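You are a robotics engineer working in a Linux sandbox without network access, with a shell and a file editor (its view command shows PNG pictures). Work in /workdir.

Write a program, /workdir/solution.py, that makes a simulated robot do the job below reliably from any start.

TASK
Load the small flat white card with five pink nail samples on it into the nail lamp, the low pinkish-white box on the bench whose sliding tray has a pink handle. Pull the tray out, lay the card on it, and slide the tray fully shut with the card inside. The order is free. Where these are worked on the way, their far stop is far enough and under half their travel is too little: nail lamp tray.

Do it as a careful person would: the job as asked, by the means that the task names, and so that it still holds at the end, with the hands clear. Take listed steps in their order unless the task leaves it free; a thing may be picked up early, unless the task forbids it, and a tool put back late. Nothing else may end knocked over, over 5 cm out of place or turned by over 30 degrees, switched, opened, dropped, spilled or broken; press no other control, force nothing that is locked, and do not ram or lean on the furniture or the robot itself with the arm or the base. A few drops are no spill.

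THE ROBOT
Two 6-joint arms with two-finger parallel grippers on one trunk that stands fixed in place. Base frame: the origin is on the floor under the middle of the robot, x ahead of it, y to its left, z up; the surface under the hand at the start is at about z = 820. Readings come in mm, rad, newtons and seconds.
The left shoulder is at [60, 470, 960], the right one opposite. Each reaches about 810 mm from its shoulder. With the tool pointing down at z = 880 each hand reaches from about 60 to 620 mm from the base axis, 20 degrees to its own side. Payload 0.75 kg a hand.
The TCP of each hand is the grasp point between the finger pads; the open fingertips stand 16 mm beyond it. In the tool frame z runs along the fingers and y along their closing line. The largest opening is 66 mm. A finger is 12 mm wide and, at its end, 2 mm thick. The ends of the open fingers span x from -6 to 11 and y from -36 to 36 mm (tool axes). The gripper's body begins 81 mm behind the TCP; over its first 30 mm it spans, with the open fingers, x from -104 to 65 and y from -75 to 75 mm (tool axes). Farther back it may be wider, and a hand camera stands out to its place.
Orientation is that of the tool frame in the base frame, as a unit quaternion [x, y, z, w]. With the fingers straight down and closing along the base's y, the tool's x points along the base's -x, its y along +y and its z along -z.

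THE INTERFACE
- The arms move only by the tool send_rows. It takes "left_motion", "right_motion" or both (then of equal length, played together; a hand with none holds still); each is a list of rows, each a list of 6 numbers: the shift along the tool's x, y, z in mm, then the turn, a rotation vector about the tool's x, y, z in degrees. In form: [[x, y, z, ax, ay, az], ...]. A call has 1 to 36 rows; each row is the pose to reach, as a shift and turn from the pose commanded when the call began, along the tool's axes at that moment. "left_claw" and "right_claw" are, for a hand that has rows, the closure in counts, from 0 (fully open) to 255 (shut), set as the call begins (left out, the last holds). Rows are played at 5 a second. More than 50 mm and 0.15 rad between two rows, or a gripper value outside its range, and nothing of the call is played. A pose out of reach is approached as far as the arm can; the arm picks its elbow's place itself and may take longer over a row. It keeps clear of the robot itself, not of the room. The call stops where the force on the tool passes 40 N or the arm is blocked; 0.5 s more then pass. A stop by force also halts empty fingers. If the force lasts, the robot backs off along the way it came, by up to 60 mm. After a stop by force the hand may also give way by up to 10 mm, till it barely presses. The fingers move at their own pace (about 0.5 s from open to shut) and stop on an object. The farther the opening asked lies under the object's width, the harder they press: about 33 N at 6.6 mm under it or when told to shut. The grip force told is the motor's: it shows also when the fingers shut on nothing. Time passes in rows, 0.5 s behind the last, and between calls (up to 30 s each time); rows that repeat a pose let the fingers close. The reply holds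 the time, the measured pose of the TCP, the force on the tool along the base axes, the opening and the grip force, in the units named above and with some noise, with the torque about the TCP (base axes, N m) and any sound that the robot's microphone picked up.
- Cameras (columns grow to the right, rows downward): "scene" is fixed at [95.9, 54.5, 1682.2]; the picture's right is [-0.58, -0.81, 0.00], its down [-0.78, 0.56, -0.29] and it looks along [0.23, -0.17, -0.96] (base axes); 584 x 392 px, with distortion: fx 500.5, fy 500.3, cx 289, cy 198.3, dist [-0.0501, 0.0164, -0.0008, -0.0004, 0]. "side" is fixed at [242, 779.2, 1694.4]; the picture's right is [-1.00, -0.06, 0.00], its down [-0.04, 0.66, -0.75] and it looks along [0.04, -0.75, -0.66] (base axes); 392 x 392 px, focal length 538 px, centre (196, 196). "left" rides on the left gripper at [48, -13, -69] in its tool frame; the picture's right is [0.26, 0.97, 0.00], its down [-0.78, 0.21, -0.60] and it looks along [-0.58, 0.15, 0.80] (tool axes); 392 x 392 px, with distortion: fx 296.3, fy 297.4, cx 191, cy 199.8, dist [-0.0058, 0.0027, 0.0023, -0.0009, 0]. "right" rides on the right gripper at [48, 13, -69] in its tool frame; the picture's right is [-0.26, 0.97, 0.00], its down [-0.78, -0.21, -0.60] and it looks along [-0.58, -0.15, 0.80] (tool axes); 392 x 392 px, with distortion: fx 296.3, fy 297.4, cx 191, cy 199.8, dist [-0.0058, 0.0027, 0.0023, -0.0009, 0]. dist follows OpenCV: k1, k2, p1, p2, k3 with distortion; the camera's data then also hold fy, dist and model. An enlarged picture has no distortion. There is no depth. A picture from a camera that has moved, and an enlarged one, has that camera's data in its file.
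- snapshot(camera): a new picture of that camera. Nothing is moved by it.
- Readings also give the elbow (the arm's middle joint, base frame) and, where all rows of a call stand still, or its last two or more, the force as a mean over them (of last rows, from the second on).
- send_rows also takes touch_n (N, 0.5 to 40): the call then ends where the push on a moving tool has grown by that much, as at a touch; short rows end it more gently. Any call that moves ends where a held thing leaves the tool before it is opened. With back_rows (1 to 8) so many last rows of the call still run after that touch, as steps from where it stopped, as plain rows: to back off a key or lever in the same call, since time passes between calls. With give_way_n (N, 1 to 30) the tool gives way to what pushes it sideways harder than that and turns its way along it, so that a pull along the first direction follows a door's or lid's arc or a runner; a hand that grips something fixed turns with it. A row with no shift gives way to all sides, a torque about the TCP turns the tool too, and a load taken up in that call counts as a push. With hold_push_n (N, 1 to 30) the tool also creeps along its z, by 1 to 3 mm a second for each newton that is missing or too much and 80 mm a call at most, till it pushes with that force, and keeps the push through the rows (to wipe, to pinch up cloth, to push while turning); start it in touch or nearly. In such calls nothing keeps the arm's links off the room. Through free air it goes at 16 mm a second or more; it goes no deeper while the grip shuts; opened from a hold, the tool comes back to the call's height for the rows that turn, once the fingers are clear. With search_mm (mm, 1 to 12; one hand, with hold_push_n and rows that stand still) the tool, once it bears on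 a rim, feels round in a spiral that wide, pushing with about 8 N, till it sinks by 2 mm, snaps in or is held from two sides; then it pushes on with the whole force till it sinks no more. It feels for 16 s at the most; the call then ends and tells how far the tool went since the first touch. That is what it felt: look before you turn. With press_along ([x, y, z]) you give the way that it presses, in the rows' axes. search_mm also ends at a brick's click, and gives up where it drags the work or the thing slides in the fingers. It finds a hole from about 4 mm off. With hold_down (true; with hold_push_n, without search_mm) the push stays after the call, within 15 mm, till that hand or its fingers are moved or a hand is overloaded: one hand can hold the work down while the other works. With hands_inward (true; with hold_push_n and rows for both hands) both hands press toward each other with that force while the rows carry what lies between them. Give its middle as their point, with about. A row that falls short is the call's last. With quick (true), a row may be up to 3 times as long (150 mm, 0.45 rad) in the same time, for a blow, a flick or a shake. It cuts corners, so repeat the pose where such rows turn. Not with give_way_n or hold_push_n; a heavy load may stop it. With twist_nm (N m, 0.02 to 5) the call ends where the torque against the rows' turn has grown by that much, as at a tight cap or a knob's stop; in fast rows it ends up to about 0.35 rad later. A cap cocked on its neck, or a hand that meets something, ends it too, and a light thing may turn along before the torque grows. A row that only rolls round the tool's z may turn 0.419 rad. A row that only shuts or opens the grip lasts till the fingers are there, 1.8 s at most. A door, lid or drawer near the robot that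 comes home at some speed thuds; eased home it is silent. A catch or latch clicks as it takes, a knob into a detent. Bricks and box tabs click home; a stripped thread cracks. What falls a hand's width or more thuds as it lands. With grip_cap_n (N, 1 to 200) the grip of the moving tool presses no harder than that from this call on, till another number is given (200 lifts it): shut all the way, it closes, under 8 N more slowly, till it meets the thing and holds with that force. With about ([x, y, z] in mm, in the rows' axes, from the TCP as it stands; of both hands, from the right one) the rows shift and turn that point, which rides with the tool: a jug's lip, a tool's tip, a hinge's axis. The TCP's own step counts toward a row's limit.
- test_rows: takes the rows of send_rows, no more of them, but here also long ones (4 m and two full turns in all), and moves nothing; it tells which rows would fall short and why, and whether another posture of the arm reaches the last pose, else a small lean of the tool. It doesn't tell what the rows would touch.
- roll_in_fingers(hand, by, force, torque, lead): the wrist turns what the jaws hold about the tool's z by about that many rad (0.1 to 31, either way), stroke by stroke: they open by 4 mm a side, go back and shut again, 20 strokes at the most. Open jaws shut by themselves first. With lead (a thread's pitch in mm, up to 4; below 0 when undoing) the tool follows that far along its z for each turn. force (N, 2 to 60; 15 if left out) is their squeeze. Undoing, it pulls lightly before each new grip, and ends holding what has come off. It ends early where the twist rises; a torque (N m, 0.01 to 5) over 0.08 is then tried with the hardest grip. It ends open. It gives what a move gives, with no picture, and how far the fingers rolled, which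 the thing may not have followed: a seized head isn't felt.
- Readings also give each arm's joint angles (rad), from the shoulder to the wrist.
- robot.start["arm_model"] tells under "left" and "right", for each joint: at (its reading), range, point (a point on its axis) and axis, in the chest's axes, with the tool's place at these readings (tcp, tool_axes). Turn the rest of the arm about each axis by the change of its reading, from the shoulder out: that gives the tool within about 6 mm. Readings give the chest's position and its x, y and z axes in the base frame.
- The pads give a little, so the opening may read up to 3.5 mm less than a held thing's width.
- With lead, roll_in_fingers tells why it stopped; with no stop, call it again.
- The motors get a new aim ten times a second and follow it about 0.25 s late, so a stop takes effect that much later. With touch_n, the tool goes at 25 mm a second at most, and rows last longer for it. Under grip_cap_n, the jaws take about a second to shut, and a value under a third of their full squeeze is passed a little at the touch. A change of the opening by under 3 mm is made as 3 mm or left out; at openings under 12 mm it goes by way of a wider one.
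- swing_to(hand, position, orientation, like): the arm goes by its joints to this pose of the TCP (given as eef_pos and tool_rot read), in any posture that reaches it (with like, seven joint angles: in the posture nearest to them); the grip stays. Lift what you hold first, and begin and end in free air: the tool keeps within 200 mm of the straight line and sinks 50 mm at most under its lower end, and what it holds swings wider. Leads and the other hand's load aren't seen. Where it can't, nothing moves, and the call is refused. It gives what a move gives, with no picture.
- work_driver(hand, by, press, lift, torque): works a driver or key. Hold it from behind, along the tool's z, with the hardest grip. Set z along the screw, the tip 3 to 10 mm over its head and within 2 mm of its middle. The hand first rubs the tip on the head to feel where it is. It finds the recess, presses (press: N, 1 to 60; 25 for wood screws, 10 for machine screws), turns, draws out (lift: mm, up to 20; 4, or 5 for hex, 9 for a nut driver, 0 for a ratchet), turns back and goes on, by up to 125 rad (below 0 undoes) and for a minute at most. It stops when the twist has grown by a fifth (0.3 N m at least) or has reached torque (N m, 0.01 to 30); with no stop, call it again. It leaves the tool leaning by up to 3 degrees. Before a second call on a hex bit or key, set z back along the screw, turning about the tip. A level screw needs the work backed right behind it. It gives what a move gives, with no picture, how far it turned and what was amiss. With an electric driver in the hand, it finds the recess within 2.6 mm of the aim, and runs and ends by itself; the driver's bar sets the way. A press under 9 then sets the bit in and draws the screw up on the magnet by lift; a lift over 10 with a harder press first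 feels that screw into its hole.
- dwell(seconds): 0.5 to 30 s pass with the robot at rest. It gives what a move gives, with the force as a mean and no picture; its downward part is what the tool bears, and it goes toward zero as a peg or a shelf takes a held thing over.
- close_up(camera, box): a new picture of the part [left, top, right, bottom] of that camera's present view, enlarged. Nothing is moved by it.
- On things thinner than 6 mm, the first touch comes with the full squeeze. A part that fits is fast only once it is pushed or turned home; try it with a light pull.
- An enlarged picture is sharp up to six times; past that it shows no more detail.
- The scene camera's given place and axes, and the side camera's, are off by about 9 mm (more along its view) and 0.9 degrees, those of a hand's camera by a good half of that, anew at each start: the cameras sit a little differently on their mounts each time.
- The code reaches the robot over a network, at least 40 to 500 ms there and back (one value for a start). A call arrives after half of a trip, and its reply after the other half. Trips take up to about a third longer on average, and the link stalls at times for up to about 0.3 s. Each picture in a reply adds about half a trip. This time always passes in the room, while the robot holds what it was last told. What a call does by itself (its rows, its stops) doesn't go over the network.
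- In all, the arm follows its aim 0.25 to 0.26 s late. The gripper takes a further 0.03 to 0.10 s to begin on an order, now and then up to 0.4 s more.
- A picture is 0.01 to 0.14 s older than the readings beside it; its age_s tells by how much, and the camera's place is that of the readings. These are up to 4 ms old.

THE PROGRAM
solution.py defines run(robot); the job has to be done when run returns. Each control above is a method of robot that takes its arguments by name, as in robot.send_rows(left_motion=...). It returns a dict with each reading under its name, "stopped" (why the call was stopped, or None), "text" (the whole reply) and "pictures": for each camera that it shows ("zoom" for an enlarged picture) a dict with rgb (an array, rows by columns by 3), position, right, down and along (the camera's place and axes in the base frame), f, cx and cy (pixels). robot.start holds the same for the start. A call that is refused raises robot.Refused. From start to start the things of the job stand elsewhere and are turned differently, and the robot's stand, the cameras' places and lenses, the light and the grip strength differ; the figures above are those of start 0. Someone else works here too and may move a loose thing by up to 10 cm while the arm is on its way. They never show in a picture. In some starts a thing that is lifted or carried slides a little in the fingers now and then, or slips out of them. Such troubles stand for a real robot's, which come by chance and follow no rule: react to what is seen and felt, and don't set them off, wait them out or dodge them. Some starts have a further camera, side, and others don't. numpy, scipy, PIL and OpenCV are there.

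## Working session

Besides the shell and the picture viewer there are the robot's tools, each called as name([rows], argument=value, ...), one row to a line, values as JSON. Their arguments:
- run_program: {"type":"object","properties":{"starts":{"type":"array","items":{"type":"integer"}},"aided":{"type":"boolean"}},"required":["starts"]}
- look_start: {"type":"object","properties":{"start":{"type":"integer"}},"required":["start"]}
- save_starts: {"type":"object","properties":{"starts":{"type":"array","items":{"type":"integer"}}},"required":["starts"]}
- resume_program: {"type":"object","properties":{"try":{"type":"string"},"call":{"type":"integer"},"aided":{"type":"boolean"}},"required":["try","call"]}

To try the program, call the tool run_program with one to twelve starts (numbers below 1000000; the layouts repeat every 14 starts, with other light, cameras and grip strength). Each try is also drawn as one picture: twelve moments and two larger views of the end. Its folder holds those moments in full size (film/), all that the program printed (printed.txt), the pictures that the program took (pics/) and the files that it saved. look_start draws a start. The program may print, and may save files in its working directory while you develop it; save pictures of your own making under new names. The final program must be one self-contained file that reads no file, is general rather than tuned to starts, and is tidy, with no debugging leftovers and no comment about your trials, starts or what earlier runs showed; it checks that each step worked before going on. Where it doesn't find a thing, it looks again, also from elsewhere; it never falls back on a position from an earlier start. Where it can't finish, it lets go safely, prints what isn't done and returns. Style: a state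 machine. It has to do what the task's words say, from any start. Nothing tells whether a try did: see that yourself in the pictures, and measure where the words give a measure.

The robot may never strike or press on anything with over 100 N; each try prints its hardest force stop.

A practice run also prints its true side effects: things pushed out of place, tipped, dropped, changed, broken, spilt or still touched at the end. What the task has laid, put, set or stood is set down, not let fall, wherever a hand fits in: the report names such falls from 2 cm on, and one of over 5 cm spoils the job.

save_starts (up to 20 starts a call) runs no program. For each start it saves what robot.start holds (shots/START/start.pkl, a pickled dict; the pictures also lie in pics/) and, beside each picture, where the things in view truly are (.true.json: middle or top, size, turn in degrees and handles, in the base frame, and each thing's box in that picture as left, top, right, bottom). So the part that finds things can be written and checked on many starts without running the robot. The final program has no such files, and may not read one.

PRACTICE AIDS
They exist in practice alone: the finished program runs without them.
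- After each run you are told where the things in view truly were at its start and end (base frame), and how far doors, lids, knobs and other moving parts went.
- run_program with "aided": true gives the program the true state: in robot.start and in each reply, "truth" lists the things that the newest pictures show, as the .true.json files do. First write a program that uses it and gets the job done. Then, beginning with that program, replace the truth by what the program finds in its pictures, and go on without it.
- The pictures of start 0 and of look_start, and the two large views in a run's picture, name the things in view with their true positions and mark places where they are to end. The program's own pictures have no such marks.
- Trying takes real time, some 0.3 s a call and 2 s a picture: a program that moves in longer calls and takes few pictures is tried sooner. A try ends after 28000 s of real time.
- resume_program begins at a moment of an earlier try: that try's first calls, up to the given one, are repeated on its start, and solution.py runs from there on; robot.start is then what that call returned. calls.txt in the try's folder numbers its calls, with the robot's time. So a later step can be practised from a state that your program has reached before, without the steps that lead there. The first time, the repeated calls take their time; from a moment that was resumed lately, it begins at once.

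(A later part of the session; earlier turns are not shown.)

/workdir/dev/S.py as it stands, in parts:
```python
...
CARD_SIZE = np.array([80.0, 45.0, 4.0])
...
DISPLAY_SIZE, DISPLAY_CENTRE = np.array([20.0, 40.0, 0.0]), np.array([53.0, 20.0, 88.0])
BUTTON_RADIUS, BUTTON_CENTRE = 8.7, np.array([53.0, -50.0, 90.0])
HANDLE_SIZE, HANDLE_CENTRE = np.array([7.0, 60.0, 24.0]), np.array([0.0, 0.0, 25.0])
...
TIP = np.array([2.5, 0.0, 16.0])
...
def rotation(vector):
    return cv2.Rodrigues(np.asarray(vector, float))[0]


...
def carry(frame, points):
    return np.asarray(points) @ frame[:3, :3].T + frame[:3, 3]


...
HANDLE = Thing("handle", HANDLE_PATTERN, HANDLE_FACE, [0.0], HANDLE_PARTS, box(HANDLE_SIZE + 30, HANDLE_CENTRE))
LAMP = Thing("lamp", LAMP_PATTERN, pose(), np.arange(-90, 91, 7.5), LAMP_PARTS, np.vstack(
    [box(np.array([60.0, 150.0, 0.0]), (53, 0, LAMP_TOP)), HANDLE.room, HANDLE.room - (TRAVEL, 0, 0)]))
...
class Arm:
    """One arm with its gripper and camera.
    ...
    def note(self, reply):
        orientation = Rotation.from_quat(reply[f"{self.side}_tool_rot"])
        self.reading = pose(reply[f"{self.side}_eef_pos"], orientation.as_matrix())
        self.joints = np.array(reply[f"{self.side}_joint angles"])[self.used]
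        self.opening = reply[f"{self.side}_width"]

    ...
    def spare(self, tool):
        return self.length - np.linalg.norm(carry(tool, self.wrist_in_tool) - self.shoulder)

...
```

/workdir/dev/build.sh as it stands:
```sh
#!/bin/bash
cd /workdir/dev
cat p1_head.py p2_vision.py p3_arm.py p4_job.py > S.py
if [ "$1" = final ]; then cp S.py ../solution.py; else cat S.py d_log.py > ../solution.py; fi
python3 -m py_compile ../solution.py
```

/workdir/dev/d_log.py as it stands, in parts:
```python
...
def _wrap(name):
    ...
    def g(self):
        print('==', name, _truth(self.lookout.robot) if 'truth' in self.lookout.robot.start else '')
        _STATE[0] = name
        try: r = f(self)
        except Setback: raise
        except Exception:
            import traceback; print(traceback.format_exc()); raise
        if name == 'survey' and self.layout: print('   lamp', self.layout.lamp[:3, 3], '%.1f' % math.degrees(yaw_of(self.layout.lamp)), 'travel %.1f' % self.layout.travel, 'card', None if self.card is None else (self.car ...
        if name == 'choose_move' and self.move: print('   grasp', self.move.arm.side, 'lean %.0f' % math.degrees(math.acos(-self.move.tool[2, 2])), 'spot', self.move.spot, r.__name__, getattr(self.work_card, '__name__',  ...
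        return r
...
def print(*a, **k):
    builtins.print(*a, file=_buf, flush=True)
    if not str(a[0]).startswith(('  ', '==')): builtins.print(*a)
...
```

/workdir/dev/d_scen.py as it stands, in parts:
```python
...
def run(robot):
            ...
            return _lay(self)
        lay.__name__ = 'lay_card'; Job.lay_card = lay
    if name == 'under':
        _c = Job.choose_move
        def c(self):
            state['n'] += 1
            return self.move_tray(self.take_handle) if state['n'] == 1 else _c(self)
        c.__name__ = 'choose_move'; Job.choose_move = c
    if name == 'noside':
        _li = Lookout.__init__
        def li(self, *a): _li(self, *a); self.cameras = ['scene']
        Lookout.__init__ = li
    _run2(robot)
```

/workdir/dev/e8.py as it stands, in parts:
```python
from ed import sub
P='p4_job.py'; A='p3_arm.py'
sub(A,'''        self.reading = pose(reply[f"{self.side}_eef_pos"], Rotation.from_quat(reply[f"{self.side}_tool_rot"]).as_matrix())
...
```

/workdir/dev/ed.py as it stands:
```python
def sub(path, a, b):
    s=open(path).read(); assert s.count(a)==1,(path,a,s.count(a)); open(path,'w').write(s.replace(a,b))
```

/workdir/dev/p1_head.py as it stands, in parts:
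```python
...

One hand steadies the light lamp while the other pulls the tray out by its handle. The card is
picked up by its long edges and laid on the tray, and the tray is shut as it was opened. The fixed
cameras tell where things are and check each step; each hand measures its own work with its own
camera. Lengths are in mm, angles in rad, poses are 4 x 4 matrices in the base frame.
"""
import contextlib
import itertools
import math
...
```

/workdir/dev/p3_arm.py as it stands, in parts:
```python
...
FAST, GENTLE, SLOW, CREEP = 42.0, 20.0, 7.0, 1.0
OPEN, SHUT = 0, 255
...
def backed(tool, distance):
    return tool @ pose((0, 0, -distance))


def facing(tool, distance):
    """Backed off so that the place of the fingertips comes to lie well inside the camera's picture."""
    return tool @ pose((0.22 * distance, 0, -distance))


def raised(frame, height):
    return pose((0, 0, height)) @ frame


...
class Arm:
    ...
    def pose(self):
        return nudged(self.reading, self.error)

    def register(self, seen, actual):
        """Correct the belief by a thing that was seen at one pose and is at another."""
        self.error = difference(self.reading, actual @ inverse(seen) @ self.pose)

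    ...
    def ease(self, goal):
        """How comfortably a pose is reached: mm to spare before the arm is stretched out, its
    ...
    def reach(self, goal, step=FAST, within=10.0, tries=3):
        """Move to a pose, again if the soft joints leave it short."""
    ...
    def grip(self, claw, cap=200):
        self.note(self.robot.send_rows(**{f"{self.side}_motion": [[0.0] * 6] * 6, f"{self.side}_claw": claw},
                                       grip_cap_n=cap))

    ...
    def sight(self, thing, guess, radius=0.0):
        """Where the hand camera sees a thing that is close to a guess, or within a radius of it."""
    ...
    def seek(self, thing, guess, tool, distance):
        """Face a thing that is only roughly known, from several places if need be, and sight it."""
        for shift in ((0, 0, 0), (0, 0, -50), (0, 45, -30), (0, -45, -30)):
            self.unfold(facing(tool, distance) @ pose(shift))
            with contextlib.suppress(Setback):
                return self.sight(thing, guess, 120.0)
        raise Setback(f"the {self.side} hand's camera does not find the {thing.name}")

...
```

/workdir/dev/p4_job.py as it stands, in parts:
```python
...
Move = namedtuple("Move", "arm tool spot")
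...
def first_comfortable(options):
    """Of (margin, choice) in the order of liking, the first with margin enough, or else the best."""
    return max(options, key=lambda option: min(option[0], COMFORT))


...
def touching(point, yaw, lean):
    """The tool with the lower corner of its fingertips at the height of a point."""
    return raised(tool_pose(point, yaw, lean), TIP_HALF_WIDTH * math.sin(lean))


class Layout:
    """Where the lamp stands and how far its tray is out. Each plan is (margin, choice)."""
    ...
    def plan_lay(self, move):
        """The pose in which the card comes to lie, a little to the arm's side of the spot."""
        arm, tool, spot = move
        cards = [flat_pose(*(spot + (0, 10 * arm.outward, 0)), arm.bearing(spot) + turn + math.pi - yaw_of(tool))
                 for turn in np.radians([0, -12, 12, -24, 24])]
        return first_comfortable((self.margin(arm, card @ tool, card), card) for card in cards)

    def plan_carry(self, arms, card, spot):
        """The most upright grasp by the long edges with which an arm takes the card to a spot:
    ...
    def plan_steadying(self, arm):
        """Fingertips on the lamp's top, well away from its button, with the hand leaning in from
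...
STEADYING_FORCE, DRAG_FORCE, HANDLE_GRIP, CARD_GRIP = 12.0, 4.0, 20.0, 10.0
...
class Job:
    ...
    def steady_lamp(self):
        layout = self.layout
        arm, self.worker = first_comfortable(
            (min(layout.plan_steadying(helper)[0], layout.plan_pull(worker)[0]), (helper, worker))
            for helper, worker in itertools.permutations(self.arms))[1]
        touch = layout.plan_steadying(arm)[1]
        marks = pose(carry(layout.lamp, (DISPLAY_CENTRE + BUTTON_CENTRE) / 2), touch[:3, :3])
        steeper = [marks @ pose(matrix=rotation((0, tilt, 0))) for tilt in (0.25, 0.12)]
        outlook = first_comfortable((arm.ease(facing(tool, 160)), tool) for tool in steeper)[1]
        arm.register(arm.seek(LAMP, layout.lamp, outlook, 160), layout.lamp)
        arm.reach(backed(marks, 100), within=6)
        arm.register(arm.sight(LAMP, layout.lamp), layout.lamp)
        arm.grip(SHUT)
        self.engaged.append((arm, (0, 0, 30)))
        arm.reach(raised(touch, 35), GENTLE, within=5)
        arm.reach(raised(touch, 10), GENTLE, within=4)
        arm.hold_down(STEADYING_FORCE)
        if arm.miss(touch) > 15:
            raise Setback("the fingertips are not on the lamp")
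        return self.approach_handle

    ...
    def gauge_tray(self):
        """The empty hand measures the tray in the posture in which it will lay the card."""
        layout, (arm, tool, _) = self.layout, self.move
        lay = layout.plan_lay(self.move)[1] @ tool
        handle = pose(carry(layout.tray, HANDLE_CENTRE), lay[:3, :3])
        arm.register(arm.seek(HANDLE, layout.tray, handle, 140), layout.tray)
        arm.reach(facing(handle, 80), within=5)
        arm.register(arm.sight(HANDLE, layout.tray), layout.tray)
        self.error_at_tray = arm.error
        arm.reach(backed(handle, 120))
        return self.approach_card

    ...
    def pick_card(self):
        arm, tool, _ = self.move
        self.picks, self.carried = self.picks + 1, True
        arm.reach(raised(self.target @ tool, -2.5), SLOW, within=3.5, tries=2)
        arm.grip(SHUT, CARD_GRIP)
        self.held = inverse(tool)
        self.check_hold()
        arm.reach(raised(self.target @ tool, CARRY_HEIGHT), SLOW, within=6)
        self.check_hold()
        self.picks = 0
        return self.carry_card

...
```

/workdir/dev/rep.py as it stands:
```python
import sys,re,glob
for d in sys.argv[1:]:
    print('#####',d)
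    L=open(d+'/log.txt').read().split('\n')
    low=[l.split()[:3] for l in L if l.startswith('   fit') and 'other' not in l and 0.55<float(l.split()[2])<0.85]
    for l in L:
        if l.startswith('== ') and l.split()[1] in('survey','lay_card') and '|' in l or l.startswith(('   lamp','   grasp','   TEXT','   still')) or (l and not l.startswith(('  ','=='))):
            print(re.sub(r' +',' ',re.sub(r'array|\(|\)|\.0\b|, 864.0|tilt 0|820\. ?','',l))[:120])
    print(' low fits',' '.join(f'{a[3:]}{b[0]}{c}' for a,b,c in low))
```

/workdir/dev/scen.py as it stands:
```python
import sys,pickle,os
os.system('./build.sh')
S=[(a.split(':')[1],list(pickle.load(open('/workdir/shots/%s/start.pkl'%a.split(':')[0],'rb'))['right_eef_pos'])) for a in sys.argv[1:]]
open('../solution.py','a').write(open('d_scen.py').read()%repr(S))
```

```bash
cd /workdir/dev; cat > an7.py <<'EOF'
from S import *
import pickle,glob
np.set_printoptions(precision=0, suppress=True, linewidth=200)
class Rb: pass
for d in sorted(glob.glob('../runs/01[6-9]_*')):
    start,calls=pickle.load(open(d+'/calls.pkl','rb'))
    r=Rb(); r.start=start; out=[]
    for side in('right','left'):
        arm=Arm(r,side); n=0; last=None
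        for st,a,rep in calls:
            n=n+1 if st==last else 0; last=st
            if side+'_motion' not in a: continue
            arm.note(rep); s=arm.spare(arm.reading)
            if s<16: out.append('%s %s#%d %.0f'%(side[0],st,n,s))
    if out: print(d[8:],'; '.join(out))
EOF
python3 an7.py; cd ..; for d in runs/01[3-7]_*; do awk '/^== pick_card/{f=1;next} f&&/grip/{printf " w%s\n",$5; f=0} f&&/send/{match($0,/left \[[^]]*\]/); a=substr($0,RSTART+5,RLENGTH-5); match($0,/F \[[^]]*\]/); split(substr($0,RSTART+3,RLENGTH-4),F,","); printf "%s Fz%s ",a,F[3]}' $d/log.txt; done | sort | awk '{printf "%s | ",$0} NR%2==0{print ""}' | tr -s ' '
```

```text
017_start119 r let_go#1 12; r let_go#2 4
017_start202 r approach_card#0 15
017_start203 r steady_lamp#4 7; r steady_lamp#5 12; r steady_lamp#6 14; r steady_lamp#7 13; r let_go#1 15; r let_go#2 7; r steady_lamp#4 15
017_start207 r carry_card#1 15; r lay_card#0 14; r let_go#0 14; r let_go#1 11; r let_go#2 8
[ 0.1 0.2 -1.7] Fz 4.9 w44.4 | [ 0.1 -0.6 -2. ] Fz 11.0 w44.4 | 
[ 0.1 -1. -0.9] Fz 6.7 w44.4 | [ 0.1 -1.9 -4.9] Fz 5.9 [-0.3 -2.2 -4.7] Fz 10.7 w44.5 | 
[ 0.2 -0.4 -0.9] Fz 5.3 w44.3 | [ 0.2 -0.8 -1.8] Fz 2.3 w44.3 | 
[ 0.2 -2.2 -1.9] Fz 9.6 w44.5 | [ 0.3 -0.8 -1.8] Fz 6.1 w44.5 | 
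[ 0.5 0.1 -1.2] Fz 2.8 w44.5 | [ 0.5 2.7 -1.3] Fz 5.6 w44.3 | 
[ 0.6 -1.4 -1.4] Fz 7.2 w44.4 | [ 0.7 -1.2 -3.4] Fz 5.3 [-0.3 -2. -3.5] Fz 10.1 w44.4 | 
[ 0.7 -1.4 -1.2] Fz 3.2 w44.5 | [ 0.9 0.3 -1.6] Fz 0.6 w44.5 | 
[ 1. 0.1 -0.8] Fz 10.9 w44.4 | [ 1. -0. -1.7] Fz 8.5 w44.4 | 
[ 1.1 -0.1 -2.1] Fz 6.2 w44.3 | [ 1.1 -1. -2. ] Fz 7.9 w44.4 | 
[ 1.3 -0.9 -1.1] Fz 5.3 w44.4 | [ 1.3 -1.2 -1.7] Fz 8.8 w44.4 | 
[ 1.3 -1.4 -1.8] Fz 3.6 w44.2 | [ 1.5 0.4 -1.6] Fz 4.4 w44.4 | 
[ 1.6 -0.7 -2.2] Fz 10.5 w44.4 | [ 1.8 0.9 -1.5] Fz 6.0 w44.5 | 
[ 2. -1.3 -2. ] Fz 4.0 w44.5 | [-0. 1.8 -1. ] Fz 3.6 w44.3 | 
[-0.1 1. -1.6] Fz 5.9 w44.3 | [-0.1 1.6 -1. ] Fz 6.6 w44.5 | 
[-0.1 1.7 -0.9] Fz 3.3 w44.5 | [-0.2 -0.4 -1.2] Fz 11.5 w44.4 | 
[-0.2 -0.5 -1.3] Fz 7.2 w44.4 | [-0.3 0. -0.9] Fz 7.9 w44.5 | 
[-0.4 1.1 -0.5] Fz 3.9 w44.4 | [-0.4 4.2 -2.1] Fz 12.2 [-0.9 4.1 -2. ] Fz 18.8 w51.8 | 
[-0.4 -0.5 -1.9] Fz 5.6 w44.5 | [-0.4 -1. -1.7] Fz 2.1 w44.4 | 
[-0.4 -1.3 -1.6] Fz 6.3 w44.3 | [-0.5 0.9 -0.7] Fz 3.1 w44.5 | 
[-0.6 0.4 -0.9] Fz 7.3 w44.6 | [-0.6 -1.2 -2.4] Fz 3.3 w44.5 | 
[-0.6 -2.3 -1.3] Fz 1.4 w44.5 | [-0.6 -2.7 -1.2] Fz 13.0 w44.4 | 
[-0.7 3.7 -2.3] Fz 14.6 [-1. 3.8 -2.1] Fz 16.0 w44.8 | [-0.8 -0.3 -1.1] Fz 2.8 w44.4 | 
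[-0.9 0.2 -0.8] Fz 3.6 w44.5 | [-0.9 0.4 -1. ] Fz 5.4 w44.5 | 
[-0.9 -0.9 -1.1] Fz 6.6 w44.5 | [-1. -0.2 -1.3] Fz 4.8 w44.5 | 
[-1. -1.5 -1.7] Fz 12.0 w44.6 | [-1.1 1.3 -1.3] Fz 3.7 w44.3 | 
[-1.1 1.8 -1.5] Fz 7.4 w44.3 | [-1.1 -0. -0.3] Fz 5.6 w44.3 | 
[-1.1 -0.7 -1.8] Fz 7.4 w44.4 | [-1.2 0.6 -1. ] Fz 4.4 w44.5 | 
[-1.2 -0.3 -1.6] Fz 6.6 w44.5 | [-1.3 -1.6 -1.5] Fz 11.7 w44.5 | 
[-1.4 0.6 -1.3] Fz 6.6 w44.6 | [-1.4 1.2 -1.2] Fz 10.4 w44.3 | 
[-1.4 -0.4 -1.1] Fz 6.0 w44.4 | [-1.5 0.8 -1. ] Fz 3.3 w44.5 | 
[-1.6 1.2 -1.1] Fz 5.7 w44.3 | [-1.6 -0.7 -1. ] Fz 7.7 w44.4 | 
[-1.7 0.8 -1.1] Fz 7.4 w44.5 | [-2. -0.6 -1.1] Fz 4.9 w44.5 | 
[-2.2 1.2 -1.8] Fz 5.9 w44.3 | [-2.7 -1.2 -2. ] Fz 2.3 [-2. -0.6 -1.8] Fz -2.3 w44.6 | 
[-4.6 1.7 -1. ] Fz 2.7 [-0.5 -1.3 -1.1] Fz -2.1 w44.4 | 
```

```bash
cd /workdir/dev; cp p3_arm.py old/p3_017.py; cp p4_job.py old/p4_017.py; cat > e9.py <<'EOF'
from ed import sub
P='p4_job.py'
sub(P,'''        arm.reach(raised(self.target @ tool, -2.5), SLOW, within=3.5, tries=2)
        arm.grip(SHUT, CARD_GRIP)
''','''        arm.reach(raised(self.target @ tool, -2.5), SLOW, within=3.5, tries=1)
        arm.grip(SHUT, CARD_GRIP)
        if arm.opening > CARD_SIZE[1] + 1:  # the fingertips may be stuck on the bench
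            arm.grip(SHUT, 1.6 * CARD_GRIP)
''')
sub(P,'''        layout, (arm, tool, _) = self.layout, self.move
        lay = layout.plan_lay(self.move)[1] @ tool
        handle = pose(carry(layout.tray, HANDLE_CENTRE), lay[:3, :3])
        arm.register(arm.seek(HANDLE, layout.tray, handle, 140), layout.tray)
        arm.reach(facing(handle, 80), within=5)
        arm.register(arm.sight(HANDLE, layout.tray), layout.tray)
        self.error_at_tray = arm.error
        arm.reach(backed(handle, 120))
''','''        layout, arm = self.layout, self.move.arm

        def at_handle():
            lay = layout.plan_lay(self.move)[1] @ self.move.tool
            return pose(carry(layout.tray, HANDLE_CENTRE), lay[:3, :3])

        arm.register(arm.seek(HANDLE, layout.tray, at_handle(), 140), layout.tray)
        self.move = layout.plan_carry([arm], self.card, layout.bed_spot)[1]  # now that the true reach is known
        arm.reach(facing(at_handle(), 80), within=5)
        arm.register(arm.sight(HANDLE, layout.tray), layout.tray)
        self.error_at_tray = arm.error
        arm.reach(backed(arm.pose, 40))
''')
sub(P,'''        touch = layout.plan_steadying(arm)[1]
        marks = pose(carry(layout.lamp, (DISPLAY_CENTRE + BUTTON_CENTRE) / 2), touch[:3, :3])
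        steeper = [marks @ pose(matrix=rotation((0, tilt, 0))) for tilt in (0.25, 0.12)]
        outlook = first_comfortable((arm.ease(facing(tool, 160)), tool) for tool in steeper)[1]
        arm.register(arm.seek(LAMP, layout.lamp, outlook, 160), layout.lamp)
        arm.reach(backed(marks, 100), within=6)
''','''        marks, touch = carry(layout.lamp, (DISPLAY_CENTRE + BUTTON_CENTRE) / 2), layout.plan_steadying(arm)[1]
        steeper = [pose(marks, touch[:3, :3] @ rotation((0, tilt, 0))) for tilt in (0.25, 0.12)]
        outlook = first_comfortable((arm.ease(facing(tool, 160)), tool) for tool in steeper)[1]
        arm.register(arm.seek(LAMP, layout.lamp, outlook, 160), layout.lamp)
        touch = layout.plan_steadying(arm)[1]  # now that the true reach is known
        arm.reach(backed(pose(marks, touch[:3, :3]), 100), within=6)
''')
sub('d_log.py','''        if name == 'choose_move' and self.move: print('   grasp', self.move.arm.side,''','''        if name in ('choose_move', 'gauge_tray') and self.move: print('   grasp', self.move.arm.side, 'off %.0f' % carry(self.move.tool, TIP)[0],''')
sub('d_scen.py','''    if name == 'noside':''','''    if name.startswith('offset'):
        _pc = Layout.plan_carry
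        def pc(self, arms, card, spot):
            m, mv = _pc(self, arms, card, spot)
            yaw = 0.0 if mv.tool[1, 1] > 0 else math.pi
            return m, Move(mv.arm, touching((-float(name[6:]) * math.cos(yaw), 0, 0), yaw, math.acos(-mv.tool[2, 2])), spot)
        Layout.plan_carry = pc
    if name == 'noside':''')
EOF
python3 e9.py; python3 scen.py 1:none 11:none 2:offset26 27:noside
```

```text
(no output)
```

run_program(starts=[1,11,2,27], aided=true)

```text
start 1: the program ran to its end; ended at 312 s after 176 calls; force stops 0; side effects: none; picture: runs/018_start1/film.png
truly, at the start (base frame, mm): nail lamp tray middle [551.0, 100.0, 831.0], slid to 0.0 (shut 0.0, open 115.0); nail sample card middle [425.0, -180.0, 823.0], turned -127.0 degrees; glass cleaner spray trigger middle [398.0, 493.0, 1045.0], turned to -0.0 degrees (shut 0.0, open 20.0); nail lamp start button middle [535.0, 50.0, 909.0], slid to -0.0 (shut 0.0, open 2.0); glass cleaner spray middle [430.0, 475.0, 955.0], turned -30.0 degrees; wax tablet middle [620.0, -170.0, 829.0], turned -90.0 degrees; nail lamp middle [570.0, 100.0, 864.0], turned -90.0 degrees; wax tablet middle [620.0, -230.0, 829.0], turned -90.0 degrees; battery tester middle [545.0, -357.0, 829.0], turned -90.0 degrees; rechargeable battery middle [630.0, -310.0, 845.0], turned -90.0 degrees; wax warmer dial middle [703.0, -160.0, 860.0], turned to 0.0 degrees (shut 0.0, open 160.0); dental drawer middle [513.0, -200.0, 656.0], slid to 0.0 (shut 0.0, open 495.0); battery tester test button middle [545.0, -414.0, 839.0], slid to -0.0 (shut 0.0, open 2.0); rechargeable battery middle [630.0, -345.0, 845.0], turned -90.0 degrees; rechargeable battery middle [630.0, -380.0, 845.0], turned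 -90.0 degrees; nail lamp plug middle [728.0, 22.0, 836.0], turned 100.0 degrees
truly, at the end (base frame, mm): nail lamp tray middle [554.0, 100.0, 831.0], slid to 0.0 (shut 0.0, open 115.0); nail sample card middle [555.0, 91.0, 835.0], turned -114.0 degrees; nail lamp bed top [558.0, 100.0, 832.0], turned -91.0 degrees; glass cleaner spray trigger middle [398.0, 493.0, 1045.0], turned to -0.0 degrees (shut 0.0, open 20.0); glass cleaner spray middle [430.0, 475.0, 955.0], turned -30.0 degrees; squeegee middle [360.0, 310.0, 832.0], turned 90.0 degrees; gel brush middle [360.0, -700.0, 825.0], turned 90.0 degrees; nail gel pot middle [360.0, -800.0, 830.0], turned 90.0 degrees; battery tester test button middle [545.0, -414.0, 839.0], slid to -0.0 (shut 0.0, open 2.0); electric toothbrush button middle [605.0, -500.0, 920.0], slid to -0.0 (shut 0.0, open 2.0); tap aerator middle [550.0, 430.0, 827.0], turned -90.0 degrees; battery tester middle [545.0, -357.0, 829.0], turned -90.0 degrees
truly, parts that move: nail lamp tray slides from 0 (shut) to 115 (open) mm: 0 at the start, 0 to 115 on the way, 0 at the end; glass cleaner spray trigger turns from 0 (shut) to 20 (open) degrees: -0 at the start, -0 to -0 on the way, -0 at the end; nail lamp start button slides from 0 (shut) to 2 (open) mm: -0 at the start, -0 to -0 on the way, -0 at the end; wax warmer dial turns from 0 (shut) to 160 (open) degrees: 0 at the start, 0 to 0 on the way, 0 at the end; dental drawer slides from 0 (shut) to 495 (open) mm: 0 at the start, 0 to 0 on the way, 0 at the end; battery tester test button slides from 0 (shut) to 2 (open) mm: -0 at the start, -0 to -0 on the way, -0 at the end; battery tester minus spring slides from 0 (shut) to 3 (open) mm: -0 at the start, -0 to -0 on the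 way, -0 at the end; wax warmer lid turns from 0 (shut) to 100 (open) degrees: -0 at the start, -0 to -0 on the way, -0 at the end
scenario none
Done: the card is in the lamp and the tray is shut.

start 11: the program ran to its end; ended at 288 s after 197 calls; force stops 0; side effects: none; picture: runs/018_start11/film.png
truly, at the start (base frame, mm): nail lamp tray middle [601.0, 50.0, 831.0], slid to 0.0 (shut 0.0, open 115.0); nail sample card middle [421.0, -39.0, 823.0], turned 44.0 degrees; nail lamp bed top [605.0, 50.0, 832.0], turned -90.0 degrees; squeegee middle [410.0, 260.0, 832.0], turned 90.0 degrees; nail lamp start button middle [585.0, 0.0, 909.0], slid to -0.0 (shut 0.0, open 2.0); nail lamp middle [620.0, 50.0, 864.0], turned -90.0 degrees; glass cleaner spray trigger middle [448.0, 443.0, 1045.0], turned to -0.0 degrees (shut 0.0, open 20.0); wax tablet middle [670.0, -220.0, 829.0], turned -90.0 degrees; glass cleaner spray middle [480.0, 425.0, 955.0], turned -30.0 degrees; folded glasses middle [600.0, 230.0, 841.0], turned -82.0 degrees; wax tablet middle [670.0, -280.0, 829.0], turned -90.0 degrees
truly, at the end (base frame, mm): nail lamp tray middle [603.0, 50.0, 831.0], slid to 0.0 (shut 0.0, open 115.0); nail sample card middle [601.0, 41.0, 835.0], turned 26.0 degrees; nail lamp bed top [607.0, 50.0, 832.0], turned -91.0 degrees; glass cleaner spray trigger middle [448.0, 443.0, 1045.0], turned to -0.0 degrees (shut 0.0, open 20.0); glass cleaner spray middle [480.0, 425.0, 955.0], turned -30.0 degrees; squeegee middle [410.0, 260.0, 832.0], turned 90.0 degrees; gel brush middle [410.0, -750.0, 825.0], turned 90.0 degrees
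truly, parts that move: nail lamp tray slides from 0 (shut) to 115 (open) mm: 0 at the start, 0 to 113.4 on the way, 0 at the end; nail lamp start button slides from 0 (shut) to 2 (open) mm: -0 at the start, -0 to -0 on the way, -0 at the end; glass cleaner spray trigger turns from 0 (shut) to 20 (open) degrees: -0 at the start, -0 to -0 on the way, -0 at the end; dental drawer slides from 0 (shut) to 495 (open) mm: 0 at the start, 0 to 0 on the way, 0 at the end; wax warmer dial turns from 0 (shut) to 160 (open) degrees: 0 at the start, 0 to 0 on the way, 0 at the end; nails drawer slides from 0 (shut) to 495 (open) mm: 0 at the start, 0 to 0 on the way, 0 at the end; battery tester test button slides from 0 (shut) to 2 (open) mm: -0 at the start, -0 to -0 on the way, -0 at the end; wax warmer lid turns from 0 (shut) to 100 (open) degrees: -0 at the start, -0 to -0 on the way, -0 at the end
scenario none
Done: the card is in the lamp and the tray is shut.

start 2: the program ran to its end; ended at 254 s after 158 calls; force stops 0; side effects: none; picture: runs/018_start2/film.png
truly, at the start (base frame, mm): nail lamp tray middle [601.0, 0.0, 831.0], slid to 0.0 (shut 0.0, open 115.0); nail sample card middle [390.0, -181.0, 823.0], turned 175.0 degrees; nail lamp bed top [605.0, 0.0, 832.0], turned -90.0 degrees; squeegee middle [410.0, 210.0, 832.0], turned 90.0 degrees; glass cleaner spray middle [480.0, 375.0, 955.0], turned -30.0 degrees; folded glasses middle [600.0, 180.0, 841.0], turned -82.0 degrees; nail lamp start button middle [585.0, -50.0, 909.0], slid to -0.0 (shut 0.0, open 2.0); nail lamp middle [620.0, 0.0, 864.0], turned -90.0 degrees; tap aerator middle [600.0, 330.0, 827.0], turned -90.0 degrees; mouth guard middle [684.0, 293.0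, 826.0], turned -60.0 degrees
truly, at the end (base frame, mm): nail lamp tray middle [601.0, 1.0, 831.0], slid to 0.0 (shut 0.0, open 115.0); nail sample card middle [603.0, -7.0, 835.0], turned -154.0 degrees; glass cleaner spray trigger middle [448.0, 393.0, 1045.0], turned to -0.0 degrees (shut 0.0, open 20.0); glass cleaner spray middle [480.0, 375.0, 955.0], turned -30.0 degrees; squeegee middle [410.0, 210.0, 832.0], turned 90.0 degrees; gel brush middle [410.0, -800.0, 825.0], turned 90.0 degrees
truly, parts that move: nail lamp tray slides from 0 (shut) to 115 (open) mm: 0 at the start, 0 to 114.8 on the way, 0 at the end; nail lamp start button slides from 0 (shut) to 2 (open) mm: -0 at the start, -0 to -0 on the way, -0 at the end; glass cleaner spray trigger turns from 0 (shut) to 20 (open) degrees: -0 at the start, -0 to -0 on the way, -0 at the end; wax warmer dial turns from 0 (shut) to 160 (open) degrees: 0 at the start, 0 to 0 on the way, 0 at the end; wax warmer lid turns from 0 (shut) to 100 (open) degrees: -0 at the start, -0 to -0 on the way, -0 at the end; ultrasonic cleaner start button slides from 0 (shut) to 2 (open) mm: -0 at the start, -0 to -0 on the way, -0 at the end; dental drawer slides from 0 (shut) to 495 (open) mm: 0 at the start, 0 to 0 on the way, 0 at the end; battery tester test button slides from 0 (shut) to 2 (open) mm: -0 at the start, -0 to -0 on the way, -0 at the end
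scenario offset26
Done: the card is in the lamp and the tray is shut.

start 27: the program ran to its end; ended at 231 s after 146 calls; force stops 0; side effects: none; picture: runs/018_start27/film.png
truly, at the start (base frame, mm): nail lamp tray middle [601.0, 0.0, 831.0], slid to 0.0 (shut 0.0, open 115.0); nail sample card middle [538.0, -304.0, 823.0], turned -117.0 degrees; nail lamp bed top [605.0, 0.0, 832.0], turned -90.0 degrees; glass cleaner spray trigger middle [448.0, 393.0, 1045.0], turned to -0.0 degrees (shut 0.0, open 20.0); glass cleaner spray middle [480.0, 375.0, 955.0], turned -30.0 degrees; nail lamp start button middle [585.0, -50.0, 909.0], slid to -0.0 (shut 0.0, open 2.0); wax tablet middle [670.0, -270.0, 829.0], turned -90.0 degrees; battery tester middle [595.0, -457.0, 829.0], turned -90.0 degrees; wax tablet middle [670.0, -330.0, 829.0], turned -90.0 degrees; nail lamp middle [620.0, 0.0, 864.0], turned -90.0 degrees; battery tester test button middle [595.0, -514.0, 839.0], slid to -0.0 (shut 0.0, open 2.0)
truly, at the end (base frame, mm): nail lamp tray middle [600.0, 2.0, 831.0], slid to 0.0 (shut 0.0, open 115.0); nail sample card middle [603.0, -6.0, 835.0], turned -143.0 degrees; nail lamp bed top [604.0, 2.0, 832.0], turned -87.0 degrees; glass cleaner spray trigger middle [448.0, 393.0, 1045.0], turned to -0.0 degrees (shut 0.0, open 20.0); glass cleaner spray middle [480.0, 375.0, 955.0], turned -30.0 degrees; squeegee middle [410.0, 210.0, 832.0], turned 90.0 degrees; gel brush middle [410.0, -800.0, 825.0], turned 90.0 degrees
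truly, parts that move: nail lamp tray slides from 0 (shut) to 115 (open) mm: 0 at the start, 0 to 115 on the way, 0 at the end; glass cleaner spray trigger turns from 0 (shut) to 20 (open) degrees: -0 at the start, -0 to -0 on the way, -0 at the end; nail lamp start button slides from 0 (shut) to 2 (open) mm: -0 at the start, -0 to -0 on the way, -0 at the end; battery tester test button slides from 0 (shut) to 2 (open) mm: -0 at the start, -0 to -0 on the way, -0 at the end; ultrasonic cleaner lid turns from 0 (shut) to 100 (open) degrees: -0 at the start, -0 to -0 on the way, -0 at the end; nails drawer slides from 0 (shut) to 495 (open) mm: 0 at the start, 0 to 0 on the way, 0 at the end; wax warmer dial turns from 0 (shut) to 160 (open) degrees: 0 at the start, 0 to 0 on the way, 0 at the end; dental drawer slides from 0 (shut) to 495 (open) mm: 0 at the start, 0 to 0 on the way, 0 at the end
scenario noside
Done: the card is in the lamp and the tray is shut.
```

```bash
cd /workdir; python3 dev/rep.py runs/018_* | grep -E '###|grasp|lay_card|low|TEXT'; cd dev; python3 an7.py | grep 018; grep -h 'held off' ../runs/018_start2/log.txt; grep -v '^   fit' ../runs/018_start1/log.txt | awk '/== gauge_tray/{g=1} g; g&&/== let_go/{exit}' | cut -c1-150
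```

```text
##### runs/018_start1
 grasp right off 0 lean 30 spot [440.9 94.7 832. ] steady_lamp 
 grasp right off 0 lean 30 spot [439.9 93.8 832. ] gauge_tray pick_card
 grasp right off -26 lean 30 spot [439.9 93.8 832. ] approach_card pick_card
== lay_card lamp [569, 100] -90 | tray 115 | card [436, 86, 849] -112 tilt 2
 low fits 
##### runs/018_start11
 grasp right off 0 lean 15 spot [ 442.3 -142. ] approach_card pick_card
== lay_card lamp [620, 50] -90 | tray 0 | card [441, -159, 855] 37 tilt 2
 grasp right off 0 lean 30 spot [487.2 47.8 832. ] steady_lamp pick_card
 grasp right off 0 lean 30 spot [484.1 46.1 832. ] gauge_tray pick_card
 grasp right off 0 lean 30 spot [484.1 46.1 832. ] approach_card pick_card
== lay_card lamp [616, 50] -89 | tray 113.4 | card [481, 37, 847] 27 tilt 2
 low fits #2H0.82 #16H0.82 #18C0.84 #62C0.82 #63C0.82 #64C0.82 #74H0.82
##### runs/018_start2
 grasp right off -26 lean 25 spot [489.2 4.6 832. ] steady_lamp 
 grasp right off -26 lean 25 spot [488.8 6.7 832. ] gauge_tray pick_card
 grasp right off -26 lean 25 spot [488.8 6.7 832. ] approach_card pick_card
== lay_card lamp [619, 1] -90 | tray 114.8 | card [486, -7, 846] -156 tilt 3
 low fits 
##### runs/018_start27
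 grasp right off 0 lean 20 spot [490.4 -6.8 832. ] steady_lamp 
 grasp right off 0 lean 20 spot [490. -8.2 832. ] gauge_tray pick_card
 grasp right off 0 lean 25 spot [490. -8.2 832. ] approach_card pick_card
== lay_card lamp [619, -1] -90 | tray 115 | card [489, -11, 850] -145 tilt 3
 low fits #36C0.80
   held off [ 0.1  0.1 -0.8] [ 0.3 -0.2  0.2] w 44.4
   held off [ 0.2  0.1 -1.2] [0.2 0.3 0.2] w 44.4
   held off [ 0.2  0.1 -1.2] [0.2 0.3 0. ] w 44.4
   held off [ 0.1  0.1 -1.1] [0.2 0.4 0.1] w 44.4
== gauge_tray tray 115.0 | card [425.0, -180.0, 823.0] -127.0 tilt 0
   send r tip [ 125.5 -335.1 1065. ] len 196 left [0.1 1.7 0.3] [-0.1  0.1 -0.2] F [-3.6, -8.2, -8.1] w 65.7 t 127.1  
   send r tip [304.6  29.1 935.7] len 420 left [ 1.6 -0.1  2.9] [ 0.7 -0.3 -0.2] F [-5.8, -16.9, -0.9] w 65.7 t 130.5  
   error r [  6.6 -12.2  -1.3] [ 0.6 -0.8  2.2]
   send r tip [351.4  46.4 890.4] len 67 left [-1.5 -0.7 -0. ] [-0.2 -0.1  0.2] F [-9.8, -15.1, -0.4] w 65.7 t 133.5  
   error r [ 6.2 -9.1  3.6] [ 0.7 -1.   1.7]
   send r tip [344.   31.7 930.5] len 40 left [-1.6  0.9  4. ] [ 0.2 -0.2 -0. ] F [9.9, 20.1, -2.1] w 65.7 t 135.3  
   grasp right off -26 lean 30 spot [439.9  93.8 832. ] approach_card pick_card
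== approach_card lamp [569.0, 100.0, 864.0] -90.0 tilt 0 | tray 115.0 | card [425.0, -180.0, 823.0] -127.0 tilt 0
   send r tip [ 366.8 -280.6  917. ] len 311 left [ 0.5 -1.6 -0.2] [-0.8  0.1 -0.1] F [11.4, 9.0, -2.4] w 65.7 t 138.6  
   error r [ 6.2 -9.1  1.4] [0.5 0.5 1.7]
   send r tip [ 381.5 -248.9  879.2] len 50 left [ 0.2  0.5 -0.7] [-0.  -0.3 -0.3] F [-10.8, -8.0, 2.6] w 65.7 t 143.5  
   error r [ 6.2 -9.1 -0.2] [0.4 0.6 1.7]
   send r tip [ 393.8 -231.6  856.5] len 31 left [-0.9  0.1  0.2] [0.2 0.1 0.5] F [-10.4, -7.7, 3.1] w 65.7 t 145.4  
   error r [ 6.2 -9.1 -0.6] [0.3 0.4 1.7]
   send r tip [ 403.  -218.8  839.1] len 23 left [-0.7  0.1  0.3] [ 0.   0.  -0.1] F [-9.3, -7.7, 4.6] w 65.7 t 147.2  
   error r [ 6.2 -9.1 -0.7] [0.3 0.4 1.7]
== pick_card tray 115.0 | card [425.0, -180.0, 823.0] -127.0 tilt 0
   send r tip [ 411.9 -206.5  820. ] len 24 left [-0.9 -0.  -1.6] [-0.2 -0.1 -0. ] F [-10.9, -9.5, 6.1] w 65.7 t 150.0  
   grip r (255, 10.0) 44.4 8.5
   held off [2.2 0.1 0.1] [ 0.3 -0.3 -0.1] w 44.4
   send r tip [ 411.9 -206.5  852.5] len 30 left [-0.6  4.   4.8] [ 0.6 -0.6  0.2] F [-1.8, -0.6, -11.4] w 44.4 t 156.3  
   send r tip [ 411.9 -206.5  852.5] len 6 left [ 0.8 -1.7  0. ] [-0.3 -0.2 -0.2] F [2.5, 1.2, -8.3] w 44.4 t 157.5  
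   held off [ 2.3  0.1 -0.5] [ 0.2  0.5 -0.1] w 44.4
== carry_card tray 115.0 | card [421.0, -179.0, 854.0] -127.0 tilt 1
   send r tip [418.3 -85.6 852.5] len 119 left [-1.6  1.3 -1.4] [ 0.2  0.6 -0.1] F [-12.3, -11.3, 0.6] w 44.4 t 160.9  
   held off [ 2.4  0.1 -0.5] [ 0.1  0.5 -0.1] w 44.4
   still_there lamp True ['1.00', '1.00', '1.00']
   send r tip [430.2  59.6 852.5] len 147 left [-1.9  0.9  1.1] [0.4 0.1 0. ] F [-15.3, -21.7, 0.1] w 44.4 t 165.3  
   held off [ 2.   0.1 -0.3] [ 0.   0.6 -0.1] w 44.4
== lay_card lamp [569.0, 100.0, 864.0] -90.0 tilt 0 | tray 115.0 | card [436.0, 86.0, 849.0] -112.0 tilt 2
   send r tip [430.8  61.5 836.6] len 16 left [-1.4 -1.2 -1.3] [-0.3  0.   0.2] F [4.7, 4.8, 7.1] w 44.4 t 167.7  
== let_go lamp [569.0, 100.0, 864.0] -90.0 tilt 0 | tray 115.0 | card [436.0, 90.0, 836.0] -113.0 tilt 2
```

```bash
cd /workdir/dev; cat > e10.py <<'EOF'
from ed import sub
sub('p1_head.py','''One hand steadies the light lamp while the other pulls the tray out by its handle. The card is
picked up by its long edges and laid on the tray, and the tray is shut as it was opened. The fixed
cameras tell where things are and check each step; each hand measures its own work with its own
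camera. Lengths are in mm, angles in rad, poses are 4 x 4 matrices in the base frame.
''','''One hand steadies the light lamp while the other pulls the tray out by its handle. The card is
picked up by its long edges and laid on the tray, and the tray is pushed shut with the lamp steadied
again. The fixed cameras tell where things are and check each step; each hand measures its own work
with its own camera. The state machine is the class `Job`.

Lengths are in mm, angles in rad, poses are 4 x 4 matrices in the base frame.
''')
EOF
python3 e10.py; ./build.sh final; cd ..; python3 - <<'EOF'
import ast,re,collections
s=open('solution.py').read(); t=ast.parse(s)
words=collections.Counter(re.findall(r'[A-Za-z_]\w*',s))
defs=[n.name for n in ast.walk(t) if isinstance(n,(ast.FunctionDef,ast.ClassDef))]
defs+=[x.id for n in t.body if isinstance(n,ast.Assign) for tg in n.targets for x in ast.walk(tg) if isinstance(x,ast.Name)]
defs+=[x.attr for x in ast.walk(t) if isinstance(x,ast.Attribute) and isinstance(x.ctx,ast.Store)]
print('unused',sorted({d for d in defs if words[d]<2}))
print('lines',s.count('\n'),'longest',max(map(len,s.split('\n'))))
EOF
grep -nE 'open\(|pickle|truth|import |print\(' solution.py; grep -niE '#.*(trial|start [0-9]|run [0-9]|earlier|debug|todo)' solution.py; md5sum solution.py; cp solution.py dev/old/final_a.py
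```

```text
unused []
lines 1168 longest 120
10:import contextlib
11:import itertools
12:import math
13:from collections import namedtuple
15:import cv2
16:import numpy as np
17:from scipy.ndimage import gaussian_filter1d
18:from scipy.spatial.transform import Rotation
876:                print(f"{state.__name__}: {setback}")
947:        print("The card lies where no hand can get at it.")
1162:            print(f"Not done: {' and '.join(missing)}.")
1164:            print("Done: the card is in the lamp and the tray is shut.")
9e0c65c66341d842f95d66802db9db0c  solution.py
```

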